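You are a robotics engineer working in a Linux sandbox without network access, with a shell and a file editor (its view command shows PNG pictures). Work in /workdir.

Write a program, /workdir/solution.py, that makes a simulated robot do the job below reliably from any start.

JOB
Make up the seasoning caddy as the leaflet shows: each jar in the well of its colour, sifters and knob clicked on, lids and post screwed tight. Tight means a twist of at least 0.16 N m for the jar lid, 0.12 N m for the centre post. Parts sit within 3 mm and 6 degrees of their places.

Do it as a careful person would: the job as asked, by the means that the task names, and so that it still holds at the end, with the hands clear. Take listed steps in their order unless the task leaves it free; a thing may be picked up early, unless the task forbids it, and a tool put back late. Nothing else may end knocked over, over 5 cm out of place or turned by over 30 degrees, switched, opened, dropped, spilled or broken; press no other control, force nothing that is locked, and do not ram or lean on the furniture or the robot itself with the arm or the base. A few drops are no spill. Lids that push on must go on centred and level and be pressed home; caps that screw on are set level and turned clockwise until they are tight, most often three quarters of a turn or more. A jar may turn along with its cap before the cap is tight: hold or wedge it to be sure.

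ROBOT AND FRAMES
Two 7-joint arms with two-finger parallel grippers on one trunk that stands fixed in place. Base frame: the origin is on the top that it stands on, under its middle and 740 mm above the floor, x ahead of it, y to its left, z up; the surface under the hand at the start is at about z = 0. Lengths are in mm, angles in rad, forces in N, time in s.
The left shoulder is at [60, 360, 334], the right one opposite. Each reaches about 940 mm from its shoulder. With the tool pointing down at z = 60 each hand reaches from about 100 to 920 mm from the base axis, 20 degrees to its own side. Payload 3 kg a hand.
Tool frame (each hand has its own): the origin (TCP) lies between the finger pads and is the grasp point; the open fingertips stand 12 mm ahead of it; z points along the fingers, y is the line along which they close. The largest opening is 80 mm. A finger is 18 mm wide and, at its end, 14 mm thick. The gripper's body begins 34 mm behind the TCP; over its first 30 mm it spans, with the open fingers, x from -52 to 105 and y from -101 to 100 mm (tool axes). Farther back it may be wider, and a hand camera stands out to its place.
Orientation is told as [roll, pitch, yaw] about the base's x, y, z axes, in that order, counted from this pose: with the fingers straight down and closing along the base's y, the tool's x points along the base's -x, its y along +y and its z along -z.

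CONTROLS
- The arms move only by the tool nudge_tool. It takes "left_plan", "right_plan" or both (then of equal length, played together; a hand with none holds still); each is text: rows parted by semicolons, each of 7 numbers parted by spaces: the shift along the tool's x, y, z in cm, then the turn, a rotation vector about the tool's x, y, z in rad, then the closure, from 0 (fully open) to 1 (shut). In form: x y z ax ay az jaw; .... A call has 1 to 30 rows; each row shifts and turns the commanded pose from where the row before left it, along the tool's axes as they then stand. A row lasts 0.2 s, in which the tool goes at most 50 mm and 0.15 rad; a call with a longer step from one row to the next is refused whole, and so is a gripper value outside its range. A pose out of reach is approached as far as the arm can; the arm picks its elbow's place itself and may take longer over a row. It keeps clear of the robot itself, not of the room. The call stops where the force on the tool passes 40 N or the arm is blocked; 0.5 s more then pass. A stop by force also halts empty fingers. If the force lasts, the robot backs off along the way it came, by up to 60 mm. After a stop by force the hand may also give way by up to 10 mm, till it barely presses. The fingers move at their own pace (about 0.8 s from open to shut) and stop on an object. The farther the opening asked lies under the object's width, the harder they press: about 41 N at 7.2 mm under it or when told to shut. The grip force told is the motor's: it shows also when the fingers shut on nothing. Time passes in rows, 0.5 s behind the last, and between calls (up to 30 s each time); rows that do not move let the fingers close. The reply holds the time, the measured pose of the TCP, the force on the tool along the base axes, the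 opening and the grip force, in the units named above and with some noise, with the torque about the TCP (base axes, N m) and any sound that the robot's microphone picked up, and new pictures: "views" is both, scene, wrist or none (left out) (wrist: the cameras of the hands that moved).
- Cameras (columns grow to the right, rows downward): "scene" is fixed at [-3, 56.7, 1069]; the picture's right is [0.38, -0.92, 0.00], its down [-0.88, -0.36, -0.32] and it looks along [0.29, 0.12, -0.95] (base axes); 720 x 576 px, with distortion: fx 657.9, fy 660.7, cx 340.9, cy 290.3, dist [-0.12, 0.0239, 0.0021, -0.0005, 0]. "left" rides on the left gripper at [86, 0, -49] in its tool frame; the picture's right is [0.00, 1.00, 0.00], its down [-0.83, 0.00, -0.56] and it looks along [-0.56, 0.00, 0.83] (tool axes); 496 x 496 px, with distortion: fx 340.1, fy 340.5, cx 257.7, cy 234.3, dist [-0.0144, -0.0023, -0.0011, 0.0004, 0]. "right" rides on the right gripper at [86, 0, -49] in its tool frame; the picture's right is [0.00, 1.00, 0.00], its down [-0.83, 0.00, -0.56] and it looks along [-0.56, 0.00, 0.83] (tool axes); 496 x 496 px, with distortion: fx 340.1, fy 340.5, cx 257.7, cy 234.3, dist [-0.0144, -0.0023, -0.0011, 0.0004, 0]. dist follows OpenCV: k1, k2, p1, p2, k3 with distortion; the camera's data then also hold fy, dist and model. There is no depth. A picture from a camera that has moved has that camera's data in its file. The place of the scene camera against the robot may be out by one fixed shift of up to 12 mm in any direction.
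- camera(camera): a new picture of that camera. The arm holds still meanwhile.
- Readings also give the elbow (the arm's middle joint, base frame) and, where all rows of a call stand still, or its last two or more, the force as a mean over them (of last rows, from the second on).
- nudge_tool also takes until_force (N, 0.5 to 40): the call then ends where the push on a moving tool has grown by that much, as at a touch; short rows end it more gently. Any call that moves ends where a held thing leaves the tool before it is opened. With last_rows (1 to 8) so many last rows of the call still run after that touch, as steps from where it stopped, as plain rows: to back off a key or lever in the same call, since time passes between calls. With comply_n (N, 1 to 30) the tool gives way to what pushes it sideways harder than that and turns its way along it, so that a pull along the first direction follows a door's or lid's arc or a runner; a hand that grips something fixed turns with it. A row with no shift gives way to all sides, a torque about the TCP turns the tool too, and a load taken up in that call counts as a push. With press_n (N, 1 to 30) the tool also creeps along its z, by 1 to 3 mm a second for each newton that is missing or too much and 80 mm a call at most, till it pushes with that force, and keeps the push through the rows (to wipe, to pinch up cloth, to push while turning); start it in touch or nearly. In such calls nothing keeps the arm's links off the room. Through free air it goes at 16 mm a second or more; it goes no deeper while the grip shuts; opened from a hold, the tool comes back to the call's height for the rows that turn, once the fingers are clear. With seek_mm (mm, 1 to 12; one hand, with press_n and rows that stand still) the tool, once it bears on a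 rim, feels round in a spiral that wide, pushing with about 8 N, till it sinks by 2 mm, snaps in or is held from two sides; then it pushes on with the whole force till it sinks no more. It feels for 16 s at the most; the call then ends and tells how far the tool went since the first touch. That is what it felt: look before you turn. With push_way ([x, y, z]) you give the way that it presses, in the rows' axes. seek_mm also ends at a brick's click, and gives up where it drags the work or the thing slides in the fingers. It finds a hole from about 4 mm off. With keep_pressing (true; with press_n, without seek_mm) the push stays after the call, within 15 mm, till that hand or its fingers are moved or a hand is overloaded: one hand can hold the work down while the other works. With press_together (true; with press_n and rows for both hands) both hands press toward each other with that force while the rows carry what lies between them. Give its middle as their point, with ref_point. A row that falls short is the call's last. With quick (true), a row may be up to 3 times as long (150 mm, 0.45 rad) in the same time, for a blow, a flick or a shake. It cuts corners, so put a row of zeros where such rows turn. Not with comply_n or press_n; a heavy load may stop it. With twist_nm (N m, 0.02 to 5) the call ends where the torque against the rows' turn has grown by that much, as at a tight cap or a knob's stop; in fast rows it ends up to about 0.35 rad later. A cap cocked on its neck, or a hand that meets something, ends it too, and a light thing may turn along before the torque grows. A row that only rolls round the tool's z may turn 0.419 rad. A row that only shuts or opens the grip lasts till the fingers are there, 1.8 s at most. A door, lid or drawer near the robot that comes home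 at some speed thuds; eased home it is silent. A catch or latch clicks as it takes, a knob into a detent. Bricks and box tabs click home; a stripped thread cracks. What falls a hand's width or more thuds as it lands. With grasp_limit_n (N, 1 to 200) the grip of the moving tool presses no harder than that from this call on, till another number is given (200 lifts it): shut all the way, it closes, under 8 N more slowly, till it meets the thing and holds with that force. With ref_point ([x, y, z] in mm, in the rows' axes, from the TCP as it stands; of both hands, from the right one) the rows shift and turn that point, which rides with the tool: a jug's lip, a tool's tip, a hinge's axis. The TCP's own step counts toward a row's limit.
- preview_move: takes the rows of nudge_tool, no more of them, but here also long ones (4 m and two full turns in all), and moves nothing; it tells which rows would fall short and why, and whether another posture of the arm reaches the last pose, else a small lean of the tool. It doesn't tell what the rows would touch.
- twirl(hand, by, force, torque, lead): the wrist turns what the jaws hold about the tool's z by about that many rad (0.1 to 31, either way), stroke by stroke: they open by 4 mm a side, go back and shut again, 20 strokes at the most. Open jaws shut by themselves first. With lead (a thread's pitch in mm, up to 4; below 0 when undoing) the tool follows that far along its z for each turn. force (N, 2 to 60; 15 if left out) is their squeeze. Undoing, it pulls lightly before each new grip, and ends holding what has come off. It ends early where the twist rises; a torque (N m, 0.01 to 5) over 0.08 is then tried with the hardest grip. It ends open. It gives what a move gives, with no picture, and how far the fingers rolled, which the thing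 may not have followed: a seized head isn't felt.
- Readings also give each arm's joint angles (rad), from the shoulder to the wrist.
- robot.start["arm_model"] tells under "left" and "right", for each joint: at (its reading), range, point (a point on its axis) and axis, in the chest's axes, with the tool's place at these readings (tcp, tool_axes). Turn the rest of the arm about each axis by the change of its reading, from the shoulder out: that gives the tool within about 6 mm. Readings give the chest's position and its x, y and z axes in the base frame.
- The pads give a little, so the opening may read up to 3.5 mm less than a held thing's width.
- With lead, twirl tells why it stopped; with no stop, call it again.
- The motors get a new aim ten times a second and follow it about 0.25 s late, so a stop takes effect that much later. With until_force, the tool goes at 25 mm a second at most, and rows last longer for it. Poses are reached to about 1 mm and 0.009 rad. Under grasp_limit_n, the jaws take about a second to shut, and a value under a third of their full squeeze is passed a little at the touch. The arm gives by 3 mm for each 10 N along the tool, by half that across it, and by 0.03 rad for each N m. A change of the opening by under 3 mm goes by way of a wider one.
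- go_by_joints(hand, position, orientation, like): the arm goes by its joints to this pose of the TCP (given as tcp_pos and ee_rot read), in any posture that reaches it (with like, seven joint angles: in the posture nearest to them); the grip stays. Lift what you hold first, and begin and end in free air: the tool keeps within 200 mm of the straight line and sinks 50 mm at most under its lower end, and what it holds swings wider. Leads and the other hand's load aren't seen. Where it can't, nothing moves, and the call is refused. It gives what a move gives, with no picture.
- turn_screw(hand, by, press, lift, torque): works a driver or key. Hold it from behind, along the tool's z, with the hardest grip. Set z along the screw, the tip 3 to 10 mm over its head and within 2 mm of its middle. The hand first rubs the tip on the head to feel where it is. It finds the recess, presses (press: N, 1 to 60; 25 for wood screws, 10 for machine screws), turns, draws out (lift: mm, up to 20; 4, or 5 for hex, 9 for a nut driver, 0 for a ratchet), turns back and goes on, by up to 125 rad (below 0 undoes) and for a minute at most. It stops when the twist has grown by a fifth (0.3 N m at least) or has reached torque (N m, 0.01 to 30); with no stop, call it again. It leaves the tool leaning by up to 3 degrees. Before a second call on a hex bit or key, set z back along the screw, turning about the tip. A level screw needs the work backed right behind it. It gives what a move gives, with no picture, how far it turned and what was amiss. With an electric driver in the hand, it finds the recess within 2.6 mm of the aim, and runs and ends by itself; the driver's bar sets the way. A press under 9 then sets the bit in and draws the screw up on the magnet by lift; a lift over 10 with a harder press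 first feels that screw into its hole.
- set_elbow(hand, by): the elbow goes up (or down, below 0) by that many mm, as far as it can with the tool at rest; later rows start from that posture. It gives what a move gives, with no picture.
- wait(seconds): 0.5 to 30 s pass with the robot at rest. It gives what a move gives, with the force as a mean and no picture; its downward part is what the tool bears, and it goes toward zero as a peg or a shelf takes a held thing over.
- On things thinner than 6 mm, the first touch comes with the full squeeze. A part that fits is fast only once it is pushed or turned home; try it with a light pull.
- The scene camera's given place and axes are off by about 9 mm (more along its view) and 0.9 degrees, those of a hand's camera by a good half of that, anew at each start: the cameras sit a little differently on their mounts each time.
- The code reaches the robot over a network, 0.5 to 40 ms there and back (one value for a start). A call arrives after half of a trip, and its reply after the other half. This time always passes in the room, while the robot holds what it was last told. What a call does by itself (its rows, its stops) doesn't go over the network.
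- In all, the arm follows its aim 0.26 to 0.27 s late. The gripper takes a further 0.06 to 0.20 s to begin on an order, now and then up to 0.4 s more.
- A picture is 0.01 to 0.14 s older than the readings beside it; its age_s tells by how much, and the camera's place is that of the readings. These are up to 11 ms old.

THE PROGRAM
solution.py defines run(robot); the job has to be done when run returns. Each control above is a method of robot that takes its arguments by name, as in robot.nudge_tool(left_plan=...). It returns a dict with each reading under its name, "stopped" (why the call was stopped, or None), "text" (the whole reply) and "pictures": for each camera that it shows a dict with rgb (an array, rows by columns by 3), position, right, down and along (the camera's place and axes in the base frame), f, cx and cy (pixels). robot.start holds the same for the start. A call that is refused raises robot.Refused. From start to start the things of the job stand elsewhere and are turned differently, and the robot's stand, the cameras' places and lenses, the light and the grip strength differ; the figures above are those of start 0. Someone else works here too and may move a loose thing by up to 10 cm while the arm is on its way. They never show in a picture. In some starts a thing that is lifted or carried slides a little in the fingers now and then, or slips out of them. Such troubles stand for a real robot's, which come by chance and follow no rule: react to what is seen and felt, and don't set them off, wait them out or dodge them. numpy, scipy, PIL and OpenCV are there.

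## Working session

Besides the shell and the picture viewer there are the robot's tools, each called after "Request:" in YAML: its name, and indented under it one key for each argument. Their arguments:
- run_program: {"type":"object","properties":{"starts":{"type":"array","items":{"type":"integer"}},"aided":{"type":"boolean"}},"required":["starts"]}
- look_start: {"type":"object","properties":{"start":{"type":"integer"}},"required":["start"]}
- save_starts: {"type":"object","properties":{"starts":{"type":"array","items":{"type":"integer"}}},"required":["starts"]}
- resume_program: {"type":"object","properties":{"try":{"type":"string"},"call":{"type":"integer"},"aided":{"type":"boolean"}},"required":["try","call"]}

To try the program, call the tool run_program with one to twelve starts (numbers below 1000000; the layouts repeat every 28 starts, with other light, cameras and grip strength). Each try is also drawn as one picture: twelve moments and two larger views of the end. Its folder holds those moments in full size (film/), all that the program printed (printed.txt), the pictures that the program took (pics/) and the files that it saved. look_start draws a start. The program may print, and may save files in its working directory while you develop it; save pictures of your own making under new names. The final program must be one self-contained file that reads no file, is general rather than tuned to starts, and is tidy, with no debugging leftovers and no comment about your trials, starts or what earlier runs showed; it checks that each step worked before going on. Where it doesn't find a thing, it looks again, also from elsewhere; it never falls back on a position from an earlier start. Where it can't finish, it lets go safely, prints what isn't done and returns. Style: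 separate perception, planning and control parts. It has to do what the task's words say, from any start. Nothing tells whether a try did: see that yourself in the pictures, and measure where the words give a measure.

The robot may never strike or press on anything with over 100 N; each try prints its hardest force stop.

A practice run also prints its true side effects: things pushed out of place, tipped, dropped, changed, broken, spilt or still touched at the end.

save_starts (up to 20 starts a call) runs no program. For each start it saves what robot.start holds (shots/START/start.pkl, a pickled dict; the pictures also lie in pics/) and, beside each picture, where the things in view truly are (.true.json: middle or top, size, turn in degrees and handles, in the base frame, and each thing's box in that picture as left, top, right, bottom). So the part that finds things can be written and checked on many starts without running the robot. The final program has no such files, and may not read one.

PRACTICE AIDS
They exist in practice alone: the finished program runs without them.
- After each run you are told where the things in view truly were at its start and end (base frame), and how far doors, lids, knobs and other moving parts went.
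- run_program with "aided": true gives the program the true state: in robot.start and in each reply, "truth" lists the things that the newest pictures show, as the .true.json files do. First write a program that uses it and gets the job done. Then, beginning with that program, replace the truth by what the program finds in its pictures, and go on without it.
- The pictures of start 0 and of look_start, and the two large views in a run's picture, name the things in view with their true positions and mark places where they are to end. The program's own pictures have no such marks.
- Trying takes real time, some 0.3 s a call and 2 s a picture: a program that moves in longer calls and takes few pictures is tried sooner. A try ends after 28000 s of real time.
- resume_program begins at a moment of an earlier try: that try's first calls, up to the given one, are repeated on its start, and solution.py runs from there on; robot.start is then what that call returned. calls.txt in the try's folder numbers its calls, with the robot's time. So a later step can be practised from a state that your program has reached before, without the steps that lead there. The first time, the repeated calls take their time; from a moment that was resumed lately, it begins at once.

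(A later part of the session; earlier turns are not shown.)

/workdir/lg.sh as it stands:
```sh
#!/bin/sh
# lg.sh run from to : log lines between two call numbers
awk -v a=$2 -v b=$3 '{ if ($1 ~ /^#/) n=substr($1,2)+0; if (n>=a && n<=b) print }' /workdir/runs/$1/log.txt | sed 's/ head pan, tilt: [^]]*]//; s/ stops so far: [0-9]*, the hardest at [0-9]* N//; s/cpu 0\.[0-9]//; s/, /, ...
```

```bash
cd /workdir && ./lg.sh 046_start159 600 603 900; cat src/s3_arm.py
```

```text
  #600 1300.3 nudge29 r {'twist_nm': 0.162,'press_n': 4} p=[310.0,9.4,141.9] e=[0,-0.4,1.14] F=[-1.8,-3.8,9.6] T=[-0.23,0.34,-0.01] op=21.1 
STROKE post False turned 7.81
  #601 1301.9 nudge11 r {'twist_nm': 0.162,'press_n': 4} p=[309.1,8.3,139.0] e=[0.02,-0.4,0.81] F=[0.6,0,-6.2] T=[-0.06,0.02,0.02] op=21.0  stopped in row 5 (right hand): force passed its limit at 46 N (the readings are from after
  #602 1303.3 nudge1 r  p=[309.5,8.6,139.9] e=[0.02,-0.4,0.81] F=[-0.3,-0.3,-0.3] T=[-0.01,0.04,0.02] op=36.0 
  #603 1304.4 nudge5 r  p=[307.2,4.3,154.6] e=[0.03,-0.41,0.81] F=[0.1,-1.1,-0.3] T=[-0.02,-0.01,0.01] op=36.0  right hand out of reach,approached as far as the arm can: row 2 (row 2: the arm can't tak
RECOVER the right arm fell short of its aim
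ADVANCE post at call 603


# ======================================================================================================
# Planning: the arms and the room that they move in
# ======================================================================================================

JOINT_RANGE = np.array([[-2.862, 2.862], [-1.727, 1.727], [-2.862, 2.862], [0.105, 3.036],
                        [-2.862, 2.862], [-0.575, 3.124], [-3.647, 2.076]])
USUAL_RANGE = np.array([[-2.8, 2.8], [-1.05, 1.68], [-1.5, 1.5], [0.4, 2.99],      # the arm doesn't foul itself
                        [-1.45, 1.45], [0.08, 3.08], [-3.6, 2.03]])
UPPER_ARM, FOREARM, WRIST = np.array([[82.5, 0, 316], [-82.5, 0, 384], [-88, 0, 207]])
SHOULDER = {"left": np.array([60.0, 360, 334]), "right": np.array([60.0, -360, 334])}

# Balls (x, y, z, radius) that fill each link of the right arm in its own frame, and the hand in the tool frame.
LINK_BALLS = [np.array(balls, float) for balls in (
    [(0, -80, 0, 55), (0, -30, 0, 58), (0, 0, -120, 60), (0, 0, -180, 60), (0, -35, -65, 58)],
    [(0, 30, 0, 58), (0, 80, 0, 55), (0, 35, 65, 58), (0, 0, 120, 58), (0, 0, 170, 57)],
    [(0, 0, 216, 58), (25, 15, 262, 55), (82, 60, 316, 54), (82, 20, 316, 54)],
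    [(0, -20, 0, 54), (0, -60, 0, 54), (-82, 0, 100, 57), (-55, -18, 40, 56), (-82, 0, 55, 55)],
    [(0, 30, 0, 48), (0, 82, 0, 48), (0, 0, -225, 55), (0, 45, -180, 42), (0, 78, -135, 32),
     (0, 88, -95, 30), (0, 92, -55, 32)],
    [(0, -9, 0, 48), (-45, 0, 0, 45), (-88, 0, -38, 45), (-88, 0, 0, 45), (-88, 0, 35, 45),
     (-88, 0, 75, 45)])]
LINK_OF_BALL = np.concatenate([[link] * len(balls) for link, balls in enumerate(LINK_BALLS)])
HAND_BALLS = np.concatenate([
    grid([0], np.linspace(-76, 76, 7), [-76], [28]),                    # body
    grid([-14, 14], np.linspace(-90, 90, 13), [-45], [11]),             # its front edges
    grid([-38, 38], [-22, 0, 22], [-58, -85], [15]),                    # camera bracket
    grid([0], [-62, 62], [-125], [28]),                                 # grip on the last link
    [(93, 0, -64, 19), (66, 0, -76, 13), (55, 0, -125, 28)]])           # camera and its stalk
FINGER_BALLS = np.concatenate([grid([-4, 4], [5, 9], [7], [5]), grid([-2, 2], [8], [-3], [8]),
                               [(0, 10, -14, 10), (0, 13, -26, 13)]])


def hand_balls(opening):
    finger = FINGER_BALLS + [0, opening / 2, 0, 0]
    return np.concatenate([HAND_BALLS, finger, finger * [1, -1, 1, 1]])


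def ball_gap(first, second):
    """Smallest distance between two sets of balls, for each entry of their leading axes."""
    apart = length(first[..., :, None, :3] - second[..., None, :, :3])
    return (apart - first[..., :, None, 3] - second[..., None, :, 3]).min((-1, -2))


def joint_margin(joints, limits=JOINT_RANGE):
    return np.minimum(joints - limits[:, 0], limits[:, 1] - joints)


def awkwardness(joints):
    """Cost of a posture: joints near their ends, a swung-out elbow, a twisted or stretched arm."""
    near_end = np.maximum(0, 0.3 - joint_margin(joints)) ** 2 @ [20, 20, 20, 8, 20, 20, 20]
    stretched = 12 * np.maximum(0, 1.05 - joints[..., 3]) ** 2
    return near_end + stretched + 0.6 * abs(joints[..., 2]) + 0.25 * joints[..., 4] ** 2


class Arm:
    """Kinematics of one arm.  All methods take stacks of postures or poses."""

    def __init__(self, hand):
        self.hand = hand
        self.shoulder = SHOULDER[hand]
        mirror = 1 if hand == "right" else -1
        self.sign = np.array([mirror, 1, mirror, 1, mirror, 1, mirror])
        self.link_balls = [balls * [1, mirror, 1, 1] for balls in LINK_BALLS]

    def frames(self, joints):
        angles = joints * self.sign
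        frame, frames = shift(self.shoulder), []
        for index, offset in enumerate([None, None, None, UPPER_ARM, FOREARM, None, WRIST]):
            if offset is not None:
                frame = frame @ shift(offset)
            frame = frame @ (rot_y if index % 2 else rot_z)(angles[..., index])
            frames.append(frame)
        return frames

    def tool(self, joints):
        return self.frames(joints)[-1]

    def balls(self, joints):
        """The balls of the links, and the tool's pose."""
        frames = self.frames(joints)
        return np.concatenate([carry_balls(f, b) for f, b in zip(frames, self.link_balls)], -2), frames[-1]

    def follow(self, joints, tools):
        """The postures that the robot's own least-motion control takes along a row of tool poses."""
        path, margin = [], np.minimum(joint_margin(joints) - 0.003, 0.02)
        for target in tools:
            for _ in range(3):
                frames = np.array(self.frames(joints))
                tool = frames[-1]
                axes = frames[np.arange(7), :3, [2, 1, 2, 1, 2, 1, 2]] * self.sign[:, None]
                jacobian = np.hstack([np.cross(axes, tool[:3, 3] - frames[:, :3, 3]) / 1000, axes]).T
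                error = np.r_[(target[:3, 3] - tool[:3, 3]) / 1000, untwist(target @ inverse(tool))[3:]]
                joints = joints + jacobian.T @ np.linalg.solve(jacobian @ jacobian.T + 1e-5 * np.eye(6), error)
            if length(error[:3]) > 5e-4 or (joint_margin(joints) < margin).any():
                break
            path.append(joints)
        return np.array(path).reshape(-1, 7)

    def postures(self, tools, samples=96):
        """Postures that reach the tool poses, as the pose's index and the joint angles of each."""
        last = np.linspace(*USUAL_RANGE[6], samples + 2)[1:-1] * self.sign[6]
        wrist = tools[:, None, :3, :3] @ rot_z(-last)[:, :3, :3]
        reach = tools[:, None, :3, 3] - wrist @ WRIST - self.shoulder
        upper, fore = length(UPPER_ARM), length(FOREARM)
        bend = ((reach ** 2).sum(-1) - upper ** 2 - fore ** 2) / (2 * upper * fore)
        index, sample = np.nonzero(abs(bend) < 1)
        wrist, reach, t7 = wrist[index, sample], reach[index, sample], last[sample]
        t4 = np.arctan2(82.5, 316) + np.arctan2(82.5, 384) + np.arccos(bend[index, sample])
        from_forearm = FOREARM + rot_y(-t4)[:, :3, :3] @ UPPER_ARM
        from_wrist = np.einsum("nji,nj->ni", wrist, reach)
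        sine = -from_wrist[:, 1] / from_forearm[:, 0]
        t5 = np.arcsin(np.clip(sine, -1, 1))
        t6 = (np.arctan2(from_forearm[:, 0] * np.cos(t5), from_forearm[:, 2])
              - np.arctan2(from_wrist[:, 0], from_wrist[:, 2]))
        t6 = wrap(t6 - 1.27) + 1.27
        arm = wrist @ (rot_y(-t6) @ rot_z(-t5) @ rot_y(-t4))[:, :3, :3]
        way = np.where(arm[:, 2, 0] < 0, 1, -1)         # whether the upper arm leans forwards or backwards
        t1, t3 = np.arctan2(way * arm[:, 1, 2], way * arm[:, 0, 2]), np.arctan2(way * arm[:, 2, 1], abs(arm[:, 2, 0]))
        t2 = way * np.arccos(np.clip(arm[:, 2, 2], -1, 1))
        joints = np.stack([t1, t2, t3, t4, t5, t6, t7], 1) * self.sign
        good = (abs(sine) <= 1) & (joint_margin(joints, USUAL_RANGE).min(1) > 0)
        return index[good], joints[good]


ARMS = {hand: Arm(hand) for hand in HANDS}


def other_hand(hand):
    return HANDS[1 - HANDS.index(hand)]


def stand_points():
    """Points on the robot's fixed parts: the feet of the arms, and the mast with its bracket."""
    angle = np.linspace(0, TURN, 80, endpoint=False)
    cos, sin = np.cos(angle), np.sin(angle)
    feet, mast = [], []
    for z in np.arange(0, 221, 10):
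        front, back, side = (np.interp(z, [10, 20, 70, 140], sizes)
                             for sizes in ([74, 68, 63, 58], [156, 135, 125, 60], [84, 72, 66, 58]))
        ring = np.c_[np.where(cos > 0, front, back) * cos, side * sin * (1 + 0.35 * np.maximum(0, -cos)), 0 * cos]
        feet += [ring + [*shoulder[:2], z] for shoulder in SHOULDER.values()]
    for z in np.arange(0, 1000, 10):
        radius = 54 if z < 80 else 24
        mast.append(np.c_[radius * cos - 0.28 * max(0, z - 100), radius * sin, z + 0 * cos][::4])
    mast += [np.c_[radius * cos, radius * sin, 75 + 0 * cos][::3] for radius in (32, 43)]
    mast.append(grid(np.arange(-140, 85, 8), np.arange(-30, 31, 10), [80, 95, 110]))
    return np.concatenate(feet), np.concatenate(mast)


FEET, MAST = stand_points()
STAND = np.r_[FEET, MAST]
STAND_TREE = cKDTree(STAND)
KEEP_OUT = cKDTree(FEET - np.sign(FEET) * [0, 9, 0])    # the feet of the arms as the robot's own control sees them
BERTH = 36.0                                            # how far it keeps a hand off; low fingers may come nearer
LAMP_DEPTH, LAMP_FOOT = 210.0, 770.0                    # lamps stand out from the back wall, above some height
TALLEST_THING = 260.0                                   # what may stand to the right of the table that was seen


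def under_stand(point):
    return length(STAND[STAND[:, 2] < 141, :2] - point[:2]).min() < 12


class Room:
    """Everything that one arm must keep off: table, walls, things, the robot itself.

    `walls` holds the x of the back wall, the y of the left one, and the y where the known table ends on the right.
    """

    FAR = 45.0

    def __init__(self, hand, points, walls, other_joints, barred=(), link_berth=20.0, floor=BOARD):
        self.arm, self.barred, self.link_berth, self.floor = ARMS[hand], barred, link_berth, floor
        self.things = cKDTree(np.concatenate([points, [[0, 0, -1e4]]]), balanced_tree=False)
        self.walls = walls
        self.other = None
        if other_joints is not None:
            links, tool = ARMS[other_hand(hand)].balls(other_joints)
            self.other = np.concatenate([links, carry_balls(tool, hand_balls(80)[::3] + [0, 0, 0, 8])])
            self.other[:, 3] += 45

    def _gaps(self, tree, balls, berth=0.0):
        apart, _ = tree.query(balls[..., :3], distance_upper_bound=self.FAR + berth + balls[..., 3].max(initial=0))
        return apart - balls[..., 3] - berth

    def gap(self, balls):
        """Free distance around each set of balls, the table top left aside."""
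        back, left, right = self.walls
        x, y, z, radius = np.moveaxis(balls, -1, 0)
        lamps = np.maximum(back - LAMP_DEPTH - x, LAMP_FOOT - z)
        unseen = np.max([y - right, z - TALLEST_THING, 200 - x], 0)
        walls = np.min([back - x, lamps, left - y, unseen], 0) - radius - 10
        gaps = np.minimum(self._gaps(self.things, balls), self._gaps(STAND_TREE, balls, 2))
        return np.minimum(np.minimum(gaps, walls).min(-1), self.FAR)

    def hand_gap(self, tools, opening):
        balls, body = carry_balls(tools, hand_balls(opening)), slice(len(HAND_BALLS))
        above_table = (balls[..., 2] - balls[..., 3])[..., body].min(-1) - self.floor
        kept_off = self._gaps(KEEP_OUT, balls, BERTH)
        kept_off = np.where(tools[..., 2, 3] < 26, kept_off[..., body].min(-1), kept_off.min(-1))
        return np.min([self.gap(balls), above_table, kept_off], 0)

    def arm_gap(self, joints):
        """Free distance around the links, and between the arm, its hand and the rest of the robot."""
        links, tool = self.arm.balls(joints)
        hand = carry_balls(tool, np.r_[HAND_BALLS[::2], HAND_BALLS[-3:-2], [(0, 40, 0, 12), (0, -40, 0, 12)]])
        column = links[..., LINK_OF_BALL <= 1, :]
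        moving, outer = links[..., LINK_OF_BALL >= 2, :], links[..., LINK_OF_BALL >= 4, :]
        gaps = [self.gap(moving) - self.link_berth, (moving[..., 2] - moving[..., 3]).min(-1) - 20,
                ball_gap(outer, column) - 30, ball_gap(hand, column) - BERTH + 6,
                ball_gap(hand, links[..., (LINK_OF_BALL >= 2) & (LINK_OF_BALL <= 4), :]) + 12]
        if self.other is not None:
            gaps.append(ball_gap(np.concatenate([moving, hand], -2), self.other))
        return np.min(gaps, 0)

    def free_path(self, joints, tools, opening):
        """The postures along a row of tool poses, as far as the arm can follow it without touching anything."""
        path = self.arm.follow(joints, tools)
        if not len(path):
            return path
        gaps = np.array([self.arm_gap(np.r_[[joints], path]) + 3,
                         self.hand_gap(np.r_[[self.arm.tool(joints)], tools[:len(path)]], opening)])
        free = (gaps[:, 1:] > np.minimum(gaps[:, :1] - 1, 0)).all(0)
        return path[:np.argmin(np.r_[free, False])]

    def best_postures(self, tools, near=None, tries=3):
        """For each tool pose the least awkward posture with free links: its cost (inf if none), its angles."""
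        costs, chosen = np.full(len(tools), np.inf), np.zeros((len(tools), 7))
        index, joints = self.arm.postures(tools)
        cost = awkwardness(joints)
        if near is not None:
            cost = cost + 0.5 * abs(joints - near).max(1)
        for posture in self.barred:
            cost = cost + 15 * (abs(joints - posture).max(1) < 0.3)
        for _ in range(tries):
            if not len(index):
                break
            order = np.lexsort((cost, index))
            first = order[np.r_[True, np.diff(index[order]) > 0]]
            gap = self.arm_gap(joints[first])
            free = first[gap > 0]
            costs[index[free]] = cost[free] + np.maximum(0, 20 - gap[gap > 0]) / 20
            chosen[index] = np.where(np.isinf(costs[index])[:, None], 0, chosen[index])
            chosen[index[first]] = joints[first]
            keep = np.isinf(costs[index]) & (abs(joints - chosen[index]).max(1) > 0.35)
            index, joints, cost = index[keep], joints[keep], cost[keep]
        return costs, chosen

    def sight(self, eyes, target, skip):
        """Whether nothing stands between each eye and the target; `skip` mm round the target don't count."""
        reach = length(eyes - target)[:, None]
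        along = skip + (reach - skip) * np.linspace(0, 1, 24)
        points = target + unit(eyes - target)[:, None] * along[..., None]
        balls = np.concatenate([points, np.zeros(along.shape + (1,))], -1)
        columns = np.min([length(points[..., :2] - s[:2]).min(1) for s in SHOULDER.values()], 0)
        return (self._gaps(self.things, balls).min(1) > 10) & (self._gaps(STAND_TREE, balls).min(1) > 10) & (
            columns > 75)


class Route:
    """Finds a way through joint space that rises just clear of loose things and keeps off all that is known."""

    def __init__(self, room, start, goal, opening, load, cruise, shunned, rng):
        self.room, self.opening, self.load, self.cruise, self.rng = room, opening, load, cruise, rng
        self.ends = np.array([start, goal])
        self.shunned = [joints for joints in shunned if abs(self.ends - joints).max(1).min() > 0.25]
        self.end_tools = room.arm.tool(self.ends)
        self.end_gaps, self.end_heights = self._measure(self.ends)[:2]

    def _measure(self, joints):
        tools = self.room.arm.tool(joints)
        hand = hand_balls(self.opening)
        balls = carry_balls(tools, hand if self.load is None else np.concatenate([hand, self.load]))
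        gaps = np.minimum(self.room.gap(balls), self.room.arm_gap(joints) + 12)
        gaps = np.minimum(gaps, self.room.hand_gap(tools, self.opening) + 4)
        return gaps, (balls[..., 2] - balls[..., 3]).min(-1), tools

    def _free(self, joints, margin, slope):
        """Whether each posture is free.  Near the two ends less room will do, as they have less."""
        gaps, heights, tools = self._measure(joints)
        for posture in self.shunned:
            gaps[abs(joints - posture).max(1) < 0.25] = -np.inf
        changes = tools[:, None, :3] - self.end_tools[:, :3]
        offsets, swings = changes[..., 3], 45 * length(length(changes[..., :3]))
        gap_needed = (np.minimum(self.end_gaps, 8) - 2.5 + 0.01 * margin * length(offsets)).min(1)
        away = np.maximum(length(offsets[..., :2]), swings)
        height_needed = (self.end_heights - 8 + slope * np.maximum(0, away - 15)).min(1)
        return (gaps > np.minimum(gap_needed, margin)) & (heights > np.minimum(height_needed, self.cruise))

    def _leg_free(self, first, second, margin, slope):
        steps = int(abs(second - first) @ [24, 24, 14, 18, 10, 10, 5]) + 3
        return self._free(np.linspace(first, second, steps)[1:-1], margin, slope).all()

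    def _levelled(self, joints, heights):
        """These postures with the hand raised or lowered to some heights, as far as it will go."""
        _, now, tools = self._measure(joints)
        return [posture for start, tool, rise in zip(joints, tools, heights - now)
                for posture in self.room.arm.follow(start, straight(tool, rise * UP))[-1:]]

    def _above(self, end, most):
        """Postures straight above one end of the way."""
        rise = np.arange(1, 9) * 35.0
        joints = self.room.arm.follow(self.ends[end], shift(rise[:, None] * UP) @ self.end_tools[end])
        joints = joints[:np.argmin(np.r_[joint_margin(joints, USUAL_RANGE).min(1) > -0.7, False])]
        enough = np.searchsorted(rise, self.cruise + 10 - self.end_heights[end])
        return [joints[i] for i in sorted({min(i, len(joints) - 1) for i in (enough, enough + 2, 7)[:most]}) if i >= 0]

    def _escape(self, end, margin, slope):
        """A chain of postures that leads from one end of the way into open room."""
        chain = [self.ends[end]]
        for _ in range(4):
            joints = chain[-1] + self.rng.normal(0, 0.25, (60, 7))
            joints = joints[(joint_margin(joints).min(1) > 0.05) & self._free(joints, margin, slope)]
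            gaps, heights, _ = self._measure(joints)
            merit = np.minimum(gaps, 40) / 10 + np.minimum(heights, 300) / 50 - awkwardness(joints)
            chain += islice((step for step in joints[np.argsort(-merit)[:8]]
                             if self._leg_free(chain[-1], step, margin, slope)), 1)
        return chain[1:]

    def _random(self, count):
        mix = self.rng.uniform(0, 1, (count, 1))
        joints = self.ends[0] * mix + self.ends[1] * (1 - mix)
        joints += self.rng.normal([0, -0.4, 0, -0.35, 0, 0.3, 0], [0.4, 0.3, 0.25, 0.3, 0.3, 0.3, 0.4], (count, 7))
        joints = np.clip(joints, USUAL_RANGE[:, 0] + 0.15, USUAL_RANGE[:, 1] - 0.15)
        return [*joints[::3], *self._levelled(joints, self.cruise + self.rng.uniform(20, 180, count))]

    def _search(self, nodes, margin, slope):
        """Shortest way from the first node to the second; legs are checked only when they are needed."""
        needless_rise = np.maximum(0, self._measure(nodes)[1] - max(self.cruise, *self.end_heights) - 30)
        cost = abs(nodes[:, None] - nodes).max(-1) + 0.4 + needless_rise / (400 if self.load is None else 100)
        queue, reached = [(0.0, 0.0, 0, 0)], {}
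        while queue:
            _, so_far, node, before = heapq.heappop(queue)
            if node in reached or node and not self._leg_free(nodes[before], nodes[node], margin, slope):
                continue
            reached[node] = reached.get(before, []) + [nodes[node]]
            if node == 1:
                return reached[node]
            for after in set(range(len(nodes))) - set(reached):
                total = so_far + cost[node, after]
                heapq.heappush(queue, (total + (after != 1) * cost[after, 1], total, after, node))
        return None

    def find(self):
        """The postures to go through, near enough to each other for the robot to go straight; or none."""
        between = self._levelled(np.linspace(*self.ends, 7)[1:-1], self.cruise + 40)
        for count, margin, slope in ((0, 20, 1.2), (16, 16, 0.8), (48, 10, 0.2)):
            above = [joints for end in (0, 1) for joints in self._above(end, 3 if count else 2)]
            escapes = [joints for end in (0, 1) if count for joints in self._escape(end, margin, slope)]
            extra = np.array(between + above + escapes + self._random(count)).reshape(-1, 7)
            nodes = np.concatenate([self.ends, extra[self._free(extra, margin, slope)]])
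            way = self._search(nodes, margin, slope)
            if way:
                return [joints for first, second in zip(way, way[1:])
                        for joints in np.linspace(first, second, int(abs(second - first)[:6].max() / 1.1) + 2)[1:]]
        return []
```

```bash
cd /workdir && cat dev/re.py dev/tail.py | head -150
```

```text
# restore a real run's state at an advance into the dry harness
from dev.dry import *
def at(folder,call):
    r=rec(folder);st=[c for c in r['check'] if c['call']<=call][-1]
    start=pickle.load(open('/workdir/shots/0/start.pkl','rb'));R=Fake(start)
    R.q={h:np.array(st['joints'][h]) for h in HANDS};R.op={h:60. for h in HANDS};R.start={**start,**R.reply()}
    patch()
    job=Job(R);restore(job,st,r['sums']);job.cruise=CRUISE;job.parked=set(st['parked']);job.planner.rest=dict(st['rest'])
    co=job.carry_out
    def carry(m):R.kind=m.part.kind;print('MOVE',m.part.name,m.pick.hand,round(m.cost,1),len(m.puts));co(m)
    job.carry_out=carry
    return job


# ---------------------------------------------------------------- development only
import pickle, time, traceback, os, sys
np.set_printoptions(precision=1, suppress=True, linewidth=200)
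CFG = {}
exec(open('/workdir/dev/cfg.py').read(), CFG)
_LOG, _REC, _CHECK, _TRUTH, _N = open('log.txt', 'w'), [], [], {}, [0]
_NAME = {'paprika jar': 'red jar', 'turmeric jar': 'yellow jar', 'oregano jar': 'green jar', 'garlic jar': 'purple jar',
         'pepper jar': 'blue jar', 'sifter': 'sifter', 'jar lid': 'lid', 'centre post': 'post', 'carrying knob': 'knob',
         'caddy base': 'caddy'}
_LAST = {'truth': [], 'job': None, 'time': 0}
def log(*a):
    print(*a, file=_LOG, flush=True)
def vs_truth(name, pose):
    mid = place(pose, UP[None] * SHAPES[name].height / 2)[0]
    c = [t for t in _LAST['truth'] if _NAME.get(t['name']) == name]
    if not c:
        return ''
    t = min(c, key=lambda t: length(mid - t['centre']))
    return f"err {mid - t['centre']} tilt {np.degrees(lean(pose)):.0f}:{t['tilt']}"
_call0 = Rig._call
def _call(self, control, **k):
    t = time.process_time() - _LAST.get('cpu', 0)
    try:
        r = _call0(self, control, **k)
    except Trouble as e:
        _N[0] += 1
        log(f'  #{_N[0]} {control} {e}'[:300], np.round(k.get('like', 0), 2).tolist())
        _REC.append((control, k, None))
        raise
    _N[0] += 1
    _LAST['cpu'] = time.process_time()
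    if 'truth' in r:
        _LAST['truth'] = r['truth']
    _REC.append((control, k, {**r, 'pictures': {h: {a: b for a, b in p.items() if a != 'rgb'} for h, p in (r.get('pictures') or {}).items()}}))
    h = k.get('hand') or k.get('camera') or ('left' if 'left_plan' in k else 'right')
    if control == 'camera':
        log(f'  #{_N[0]} camera {h} cpu {t:.1f}')
    else:
        s = self.state
        opt = {a: b for a, b in k.items() if a not in ('left_plan', 'right_plan', 'hand', 'position', 'orientation', 'like')}
        rows = k.get(h + '_plan', '').count(';') + 1 if control == 'nudge_tool' else ''
        extra = [l.replace('the force on the tool ', 'force ').replace(' by as much as was asked', '')[:90] for l in r['text'].split('\n') if not l.startswith(('time', 'left_', 'right_', 'chest', 'pictures', 'truth', 'head pan', 'stops so far')) and 'joints allow' not in l and l.strip()]
        log(f"  #{_N[0]} {s['time']} {control[:5]}{rows} {h[0]} {opt or ''} p={s[h + '_tcp_pos']} e={np.round(s[h + '_ee_rot'], 2).tolist()} F={s[h + '_contact_force']} T={s[h + '_torque']} op={s[h + '_opening']} cpu {t:.1f}", *extra)
    return r
Rig._call = _call
def _wrap(cls, name, before=None, after=None):
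    f = getattr(cls, name) if cls else globals()[name]
    def g(*a, **k):
        if before:
            m = before(*a, **k)
            if m: log(m)
        r = f(*a, **k)
        if after:
            m = after(r, *a, **k)
            if m: log(m)
        return r
    setattr(cls, name, g) if cls else globals().__setitem__(name, g)
_grades = []
_wrap(None, 'grade', after=lambda r, *a, **k: _grades.append(round(float(r), 2)))
def _state(job):
    s = job.scene
    return dict(call=_N[0], parts=[(p.name, p.pose, s.parts.index(p.base) if p.base else None) for p in s.parts], leaflets=np.float32(s.leaflets),
                clutter=np.float32(s.clutter), walls=s.walls, near_walls=s.near_walls, cams={h: (c.mount, c.error, c.cast) for h, c in job.cameras.items()},
                parked=set(job.parked), rest=dict(job.planner.rest), jaw=dict(job.rig.jaw), joints={h: job.rig.joints(h) for h in HANDS})
def restore(job, st, sums):
    s = job.scene
    s.parts = [Part(n, p) for n, p, _ in st['parts']]
    for p, (_, _, b) in zip(s.parts, st['parts']):
        p.base = None if b is None else s.parts[b]
    s.leaflets, s.clutter, s.walls, s.near_walls = st['leaflets'], st['clutter'], st['walls'], st['near_walls']
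    s.table.sums = sums
    s.floor = s.table.heights()
    for h, c in job.cameras.items():
        c.mount, c.error, c.cast = st['cams'][h]
    job.parked, job.planner.rest, job.cruise = set(st['parked']), dict(st['rest']), CRUISE
def _check(job, kind):
    _CHECK.append(_state(job))
    return f'ADVANCE {kind} at call {_N[0]}'
_wrap(Job, 'advance', before=_check)
exec(open('/workdir/dev/hooks.py').read())
_run0 = run
_init0 = Job.__init__
def _init(self, robot):
    _LAST['job'] = self
    _init0(self, robot)
Job.__init__ = _init
def run(robot):
    _LAST['truth'] = robot.start.get('truth', [])
    start0 = robot.start
    if CFG.get('resume'):
        folder, call = CFG['resume']
        old = pickle.load(open(f'/workdir/runs/{folder}/rec.pkl', 'rb'))
        st = [c for c in old['check'] if c['call'] == call][-1]
        _N[0] = call
        assert all(abs(np.array(robot.start[h + '_joint angles']) - st['joints'][h]).max() < 0.05 for h in HANDS if h + '_joint angles' in robot.start), 'cfg does not match'
        if robot.start.get('truth') and 'caddy base' in [t['name'] for t in robot.start['truth']]:
            assert length(np.array(next(t['centre'] for t in robot.start['truth'] if t['name'] == 'caddy base'))[:2] - st['parts'][0][1][:2, 3]) < 30, 'cfg does not match'
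        robot.start = {**robot.start, 'pictures': pickle.load(open('/workdir/shots/0/start.pkl', 'rb'))['pictures']}
        def survey(job):
            restore(job, st, old['sums'])
            job.survey_views = []
        Job.survey = survey
    try:
        CFG['main'](globals(), robot) if CFG.get('main') else _run0(robot)
    except Exception:
        traceback.print_exc(limit=-4, file=sys.stdout)
        traceback.print_exc(file=_LOG)
    finally:
        job = _LAST['job']
        _CHECK.append(_state(job))
        pickle.dump(dict(rec=_REC, check=_CHECK, sums=np.float32(job.scene.table.sums),
                         start={**start0, 'pictures': {h: {a: b for a, b in p.items() if a != 'rgb'} for h, p in (start0.get('pictures') or {}).items()}}), open('rec.pkl', 'wb'))
        _LOG.close()
        print('t', job.rig.state['time'], 'calls', _N[0], 'cpu', round(time.process_time()))
```

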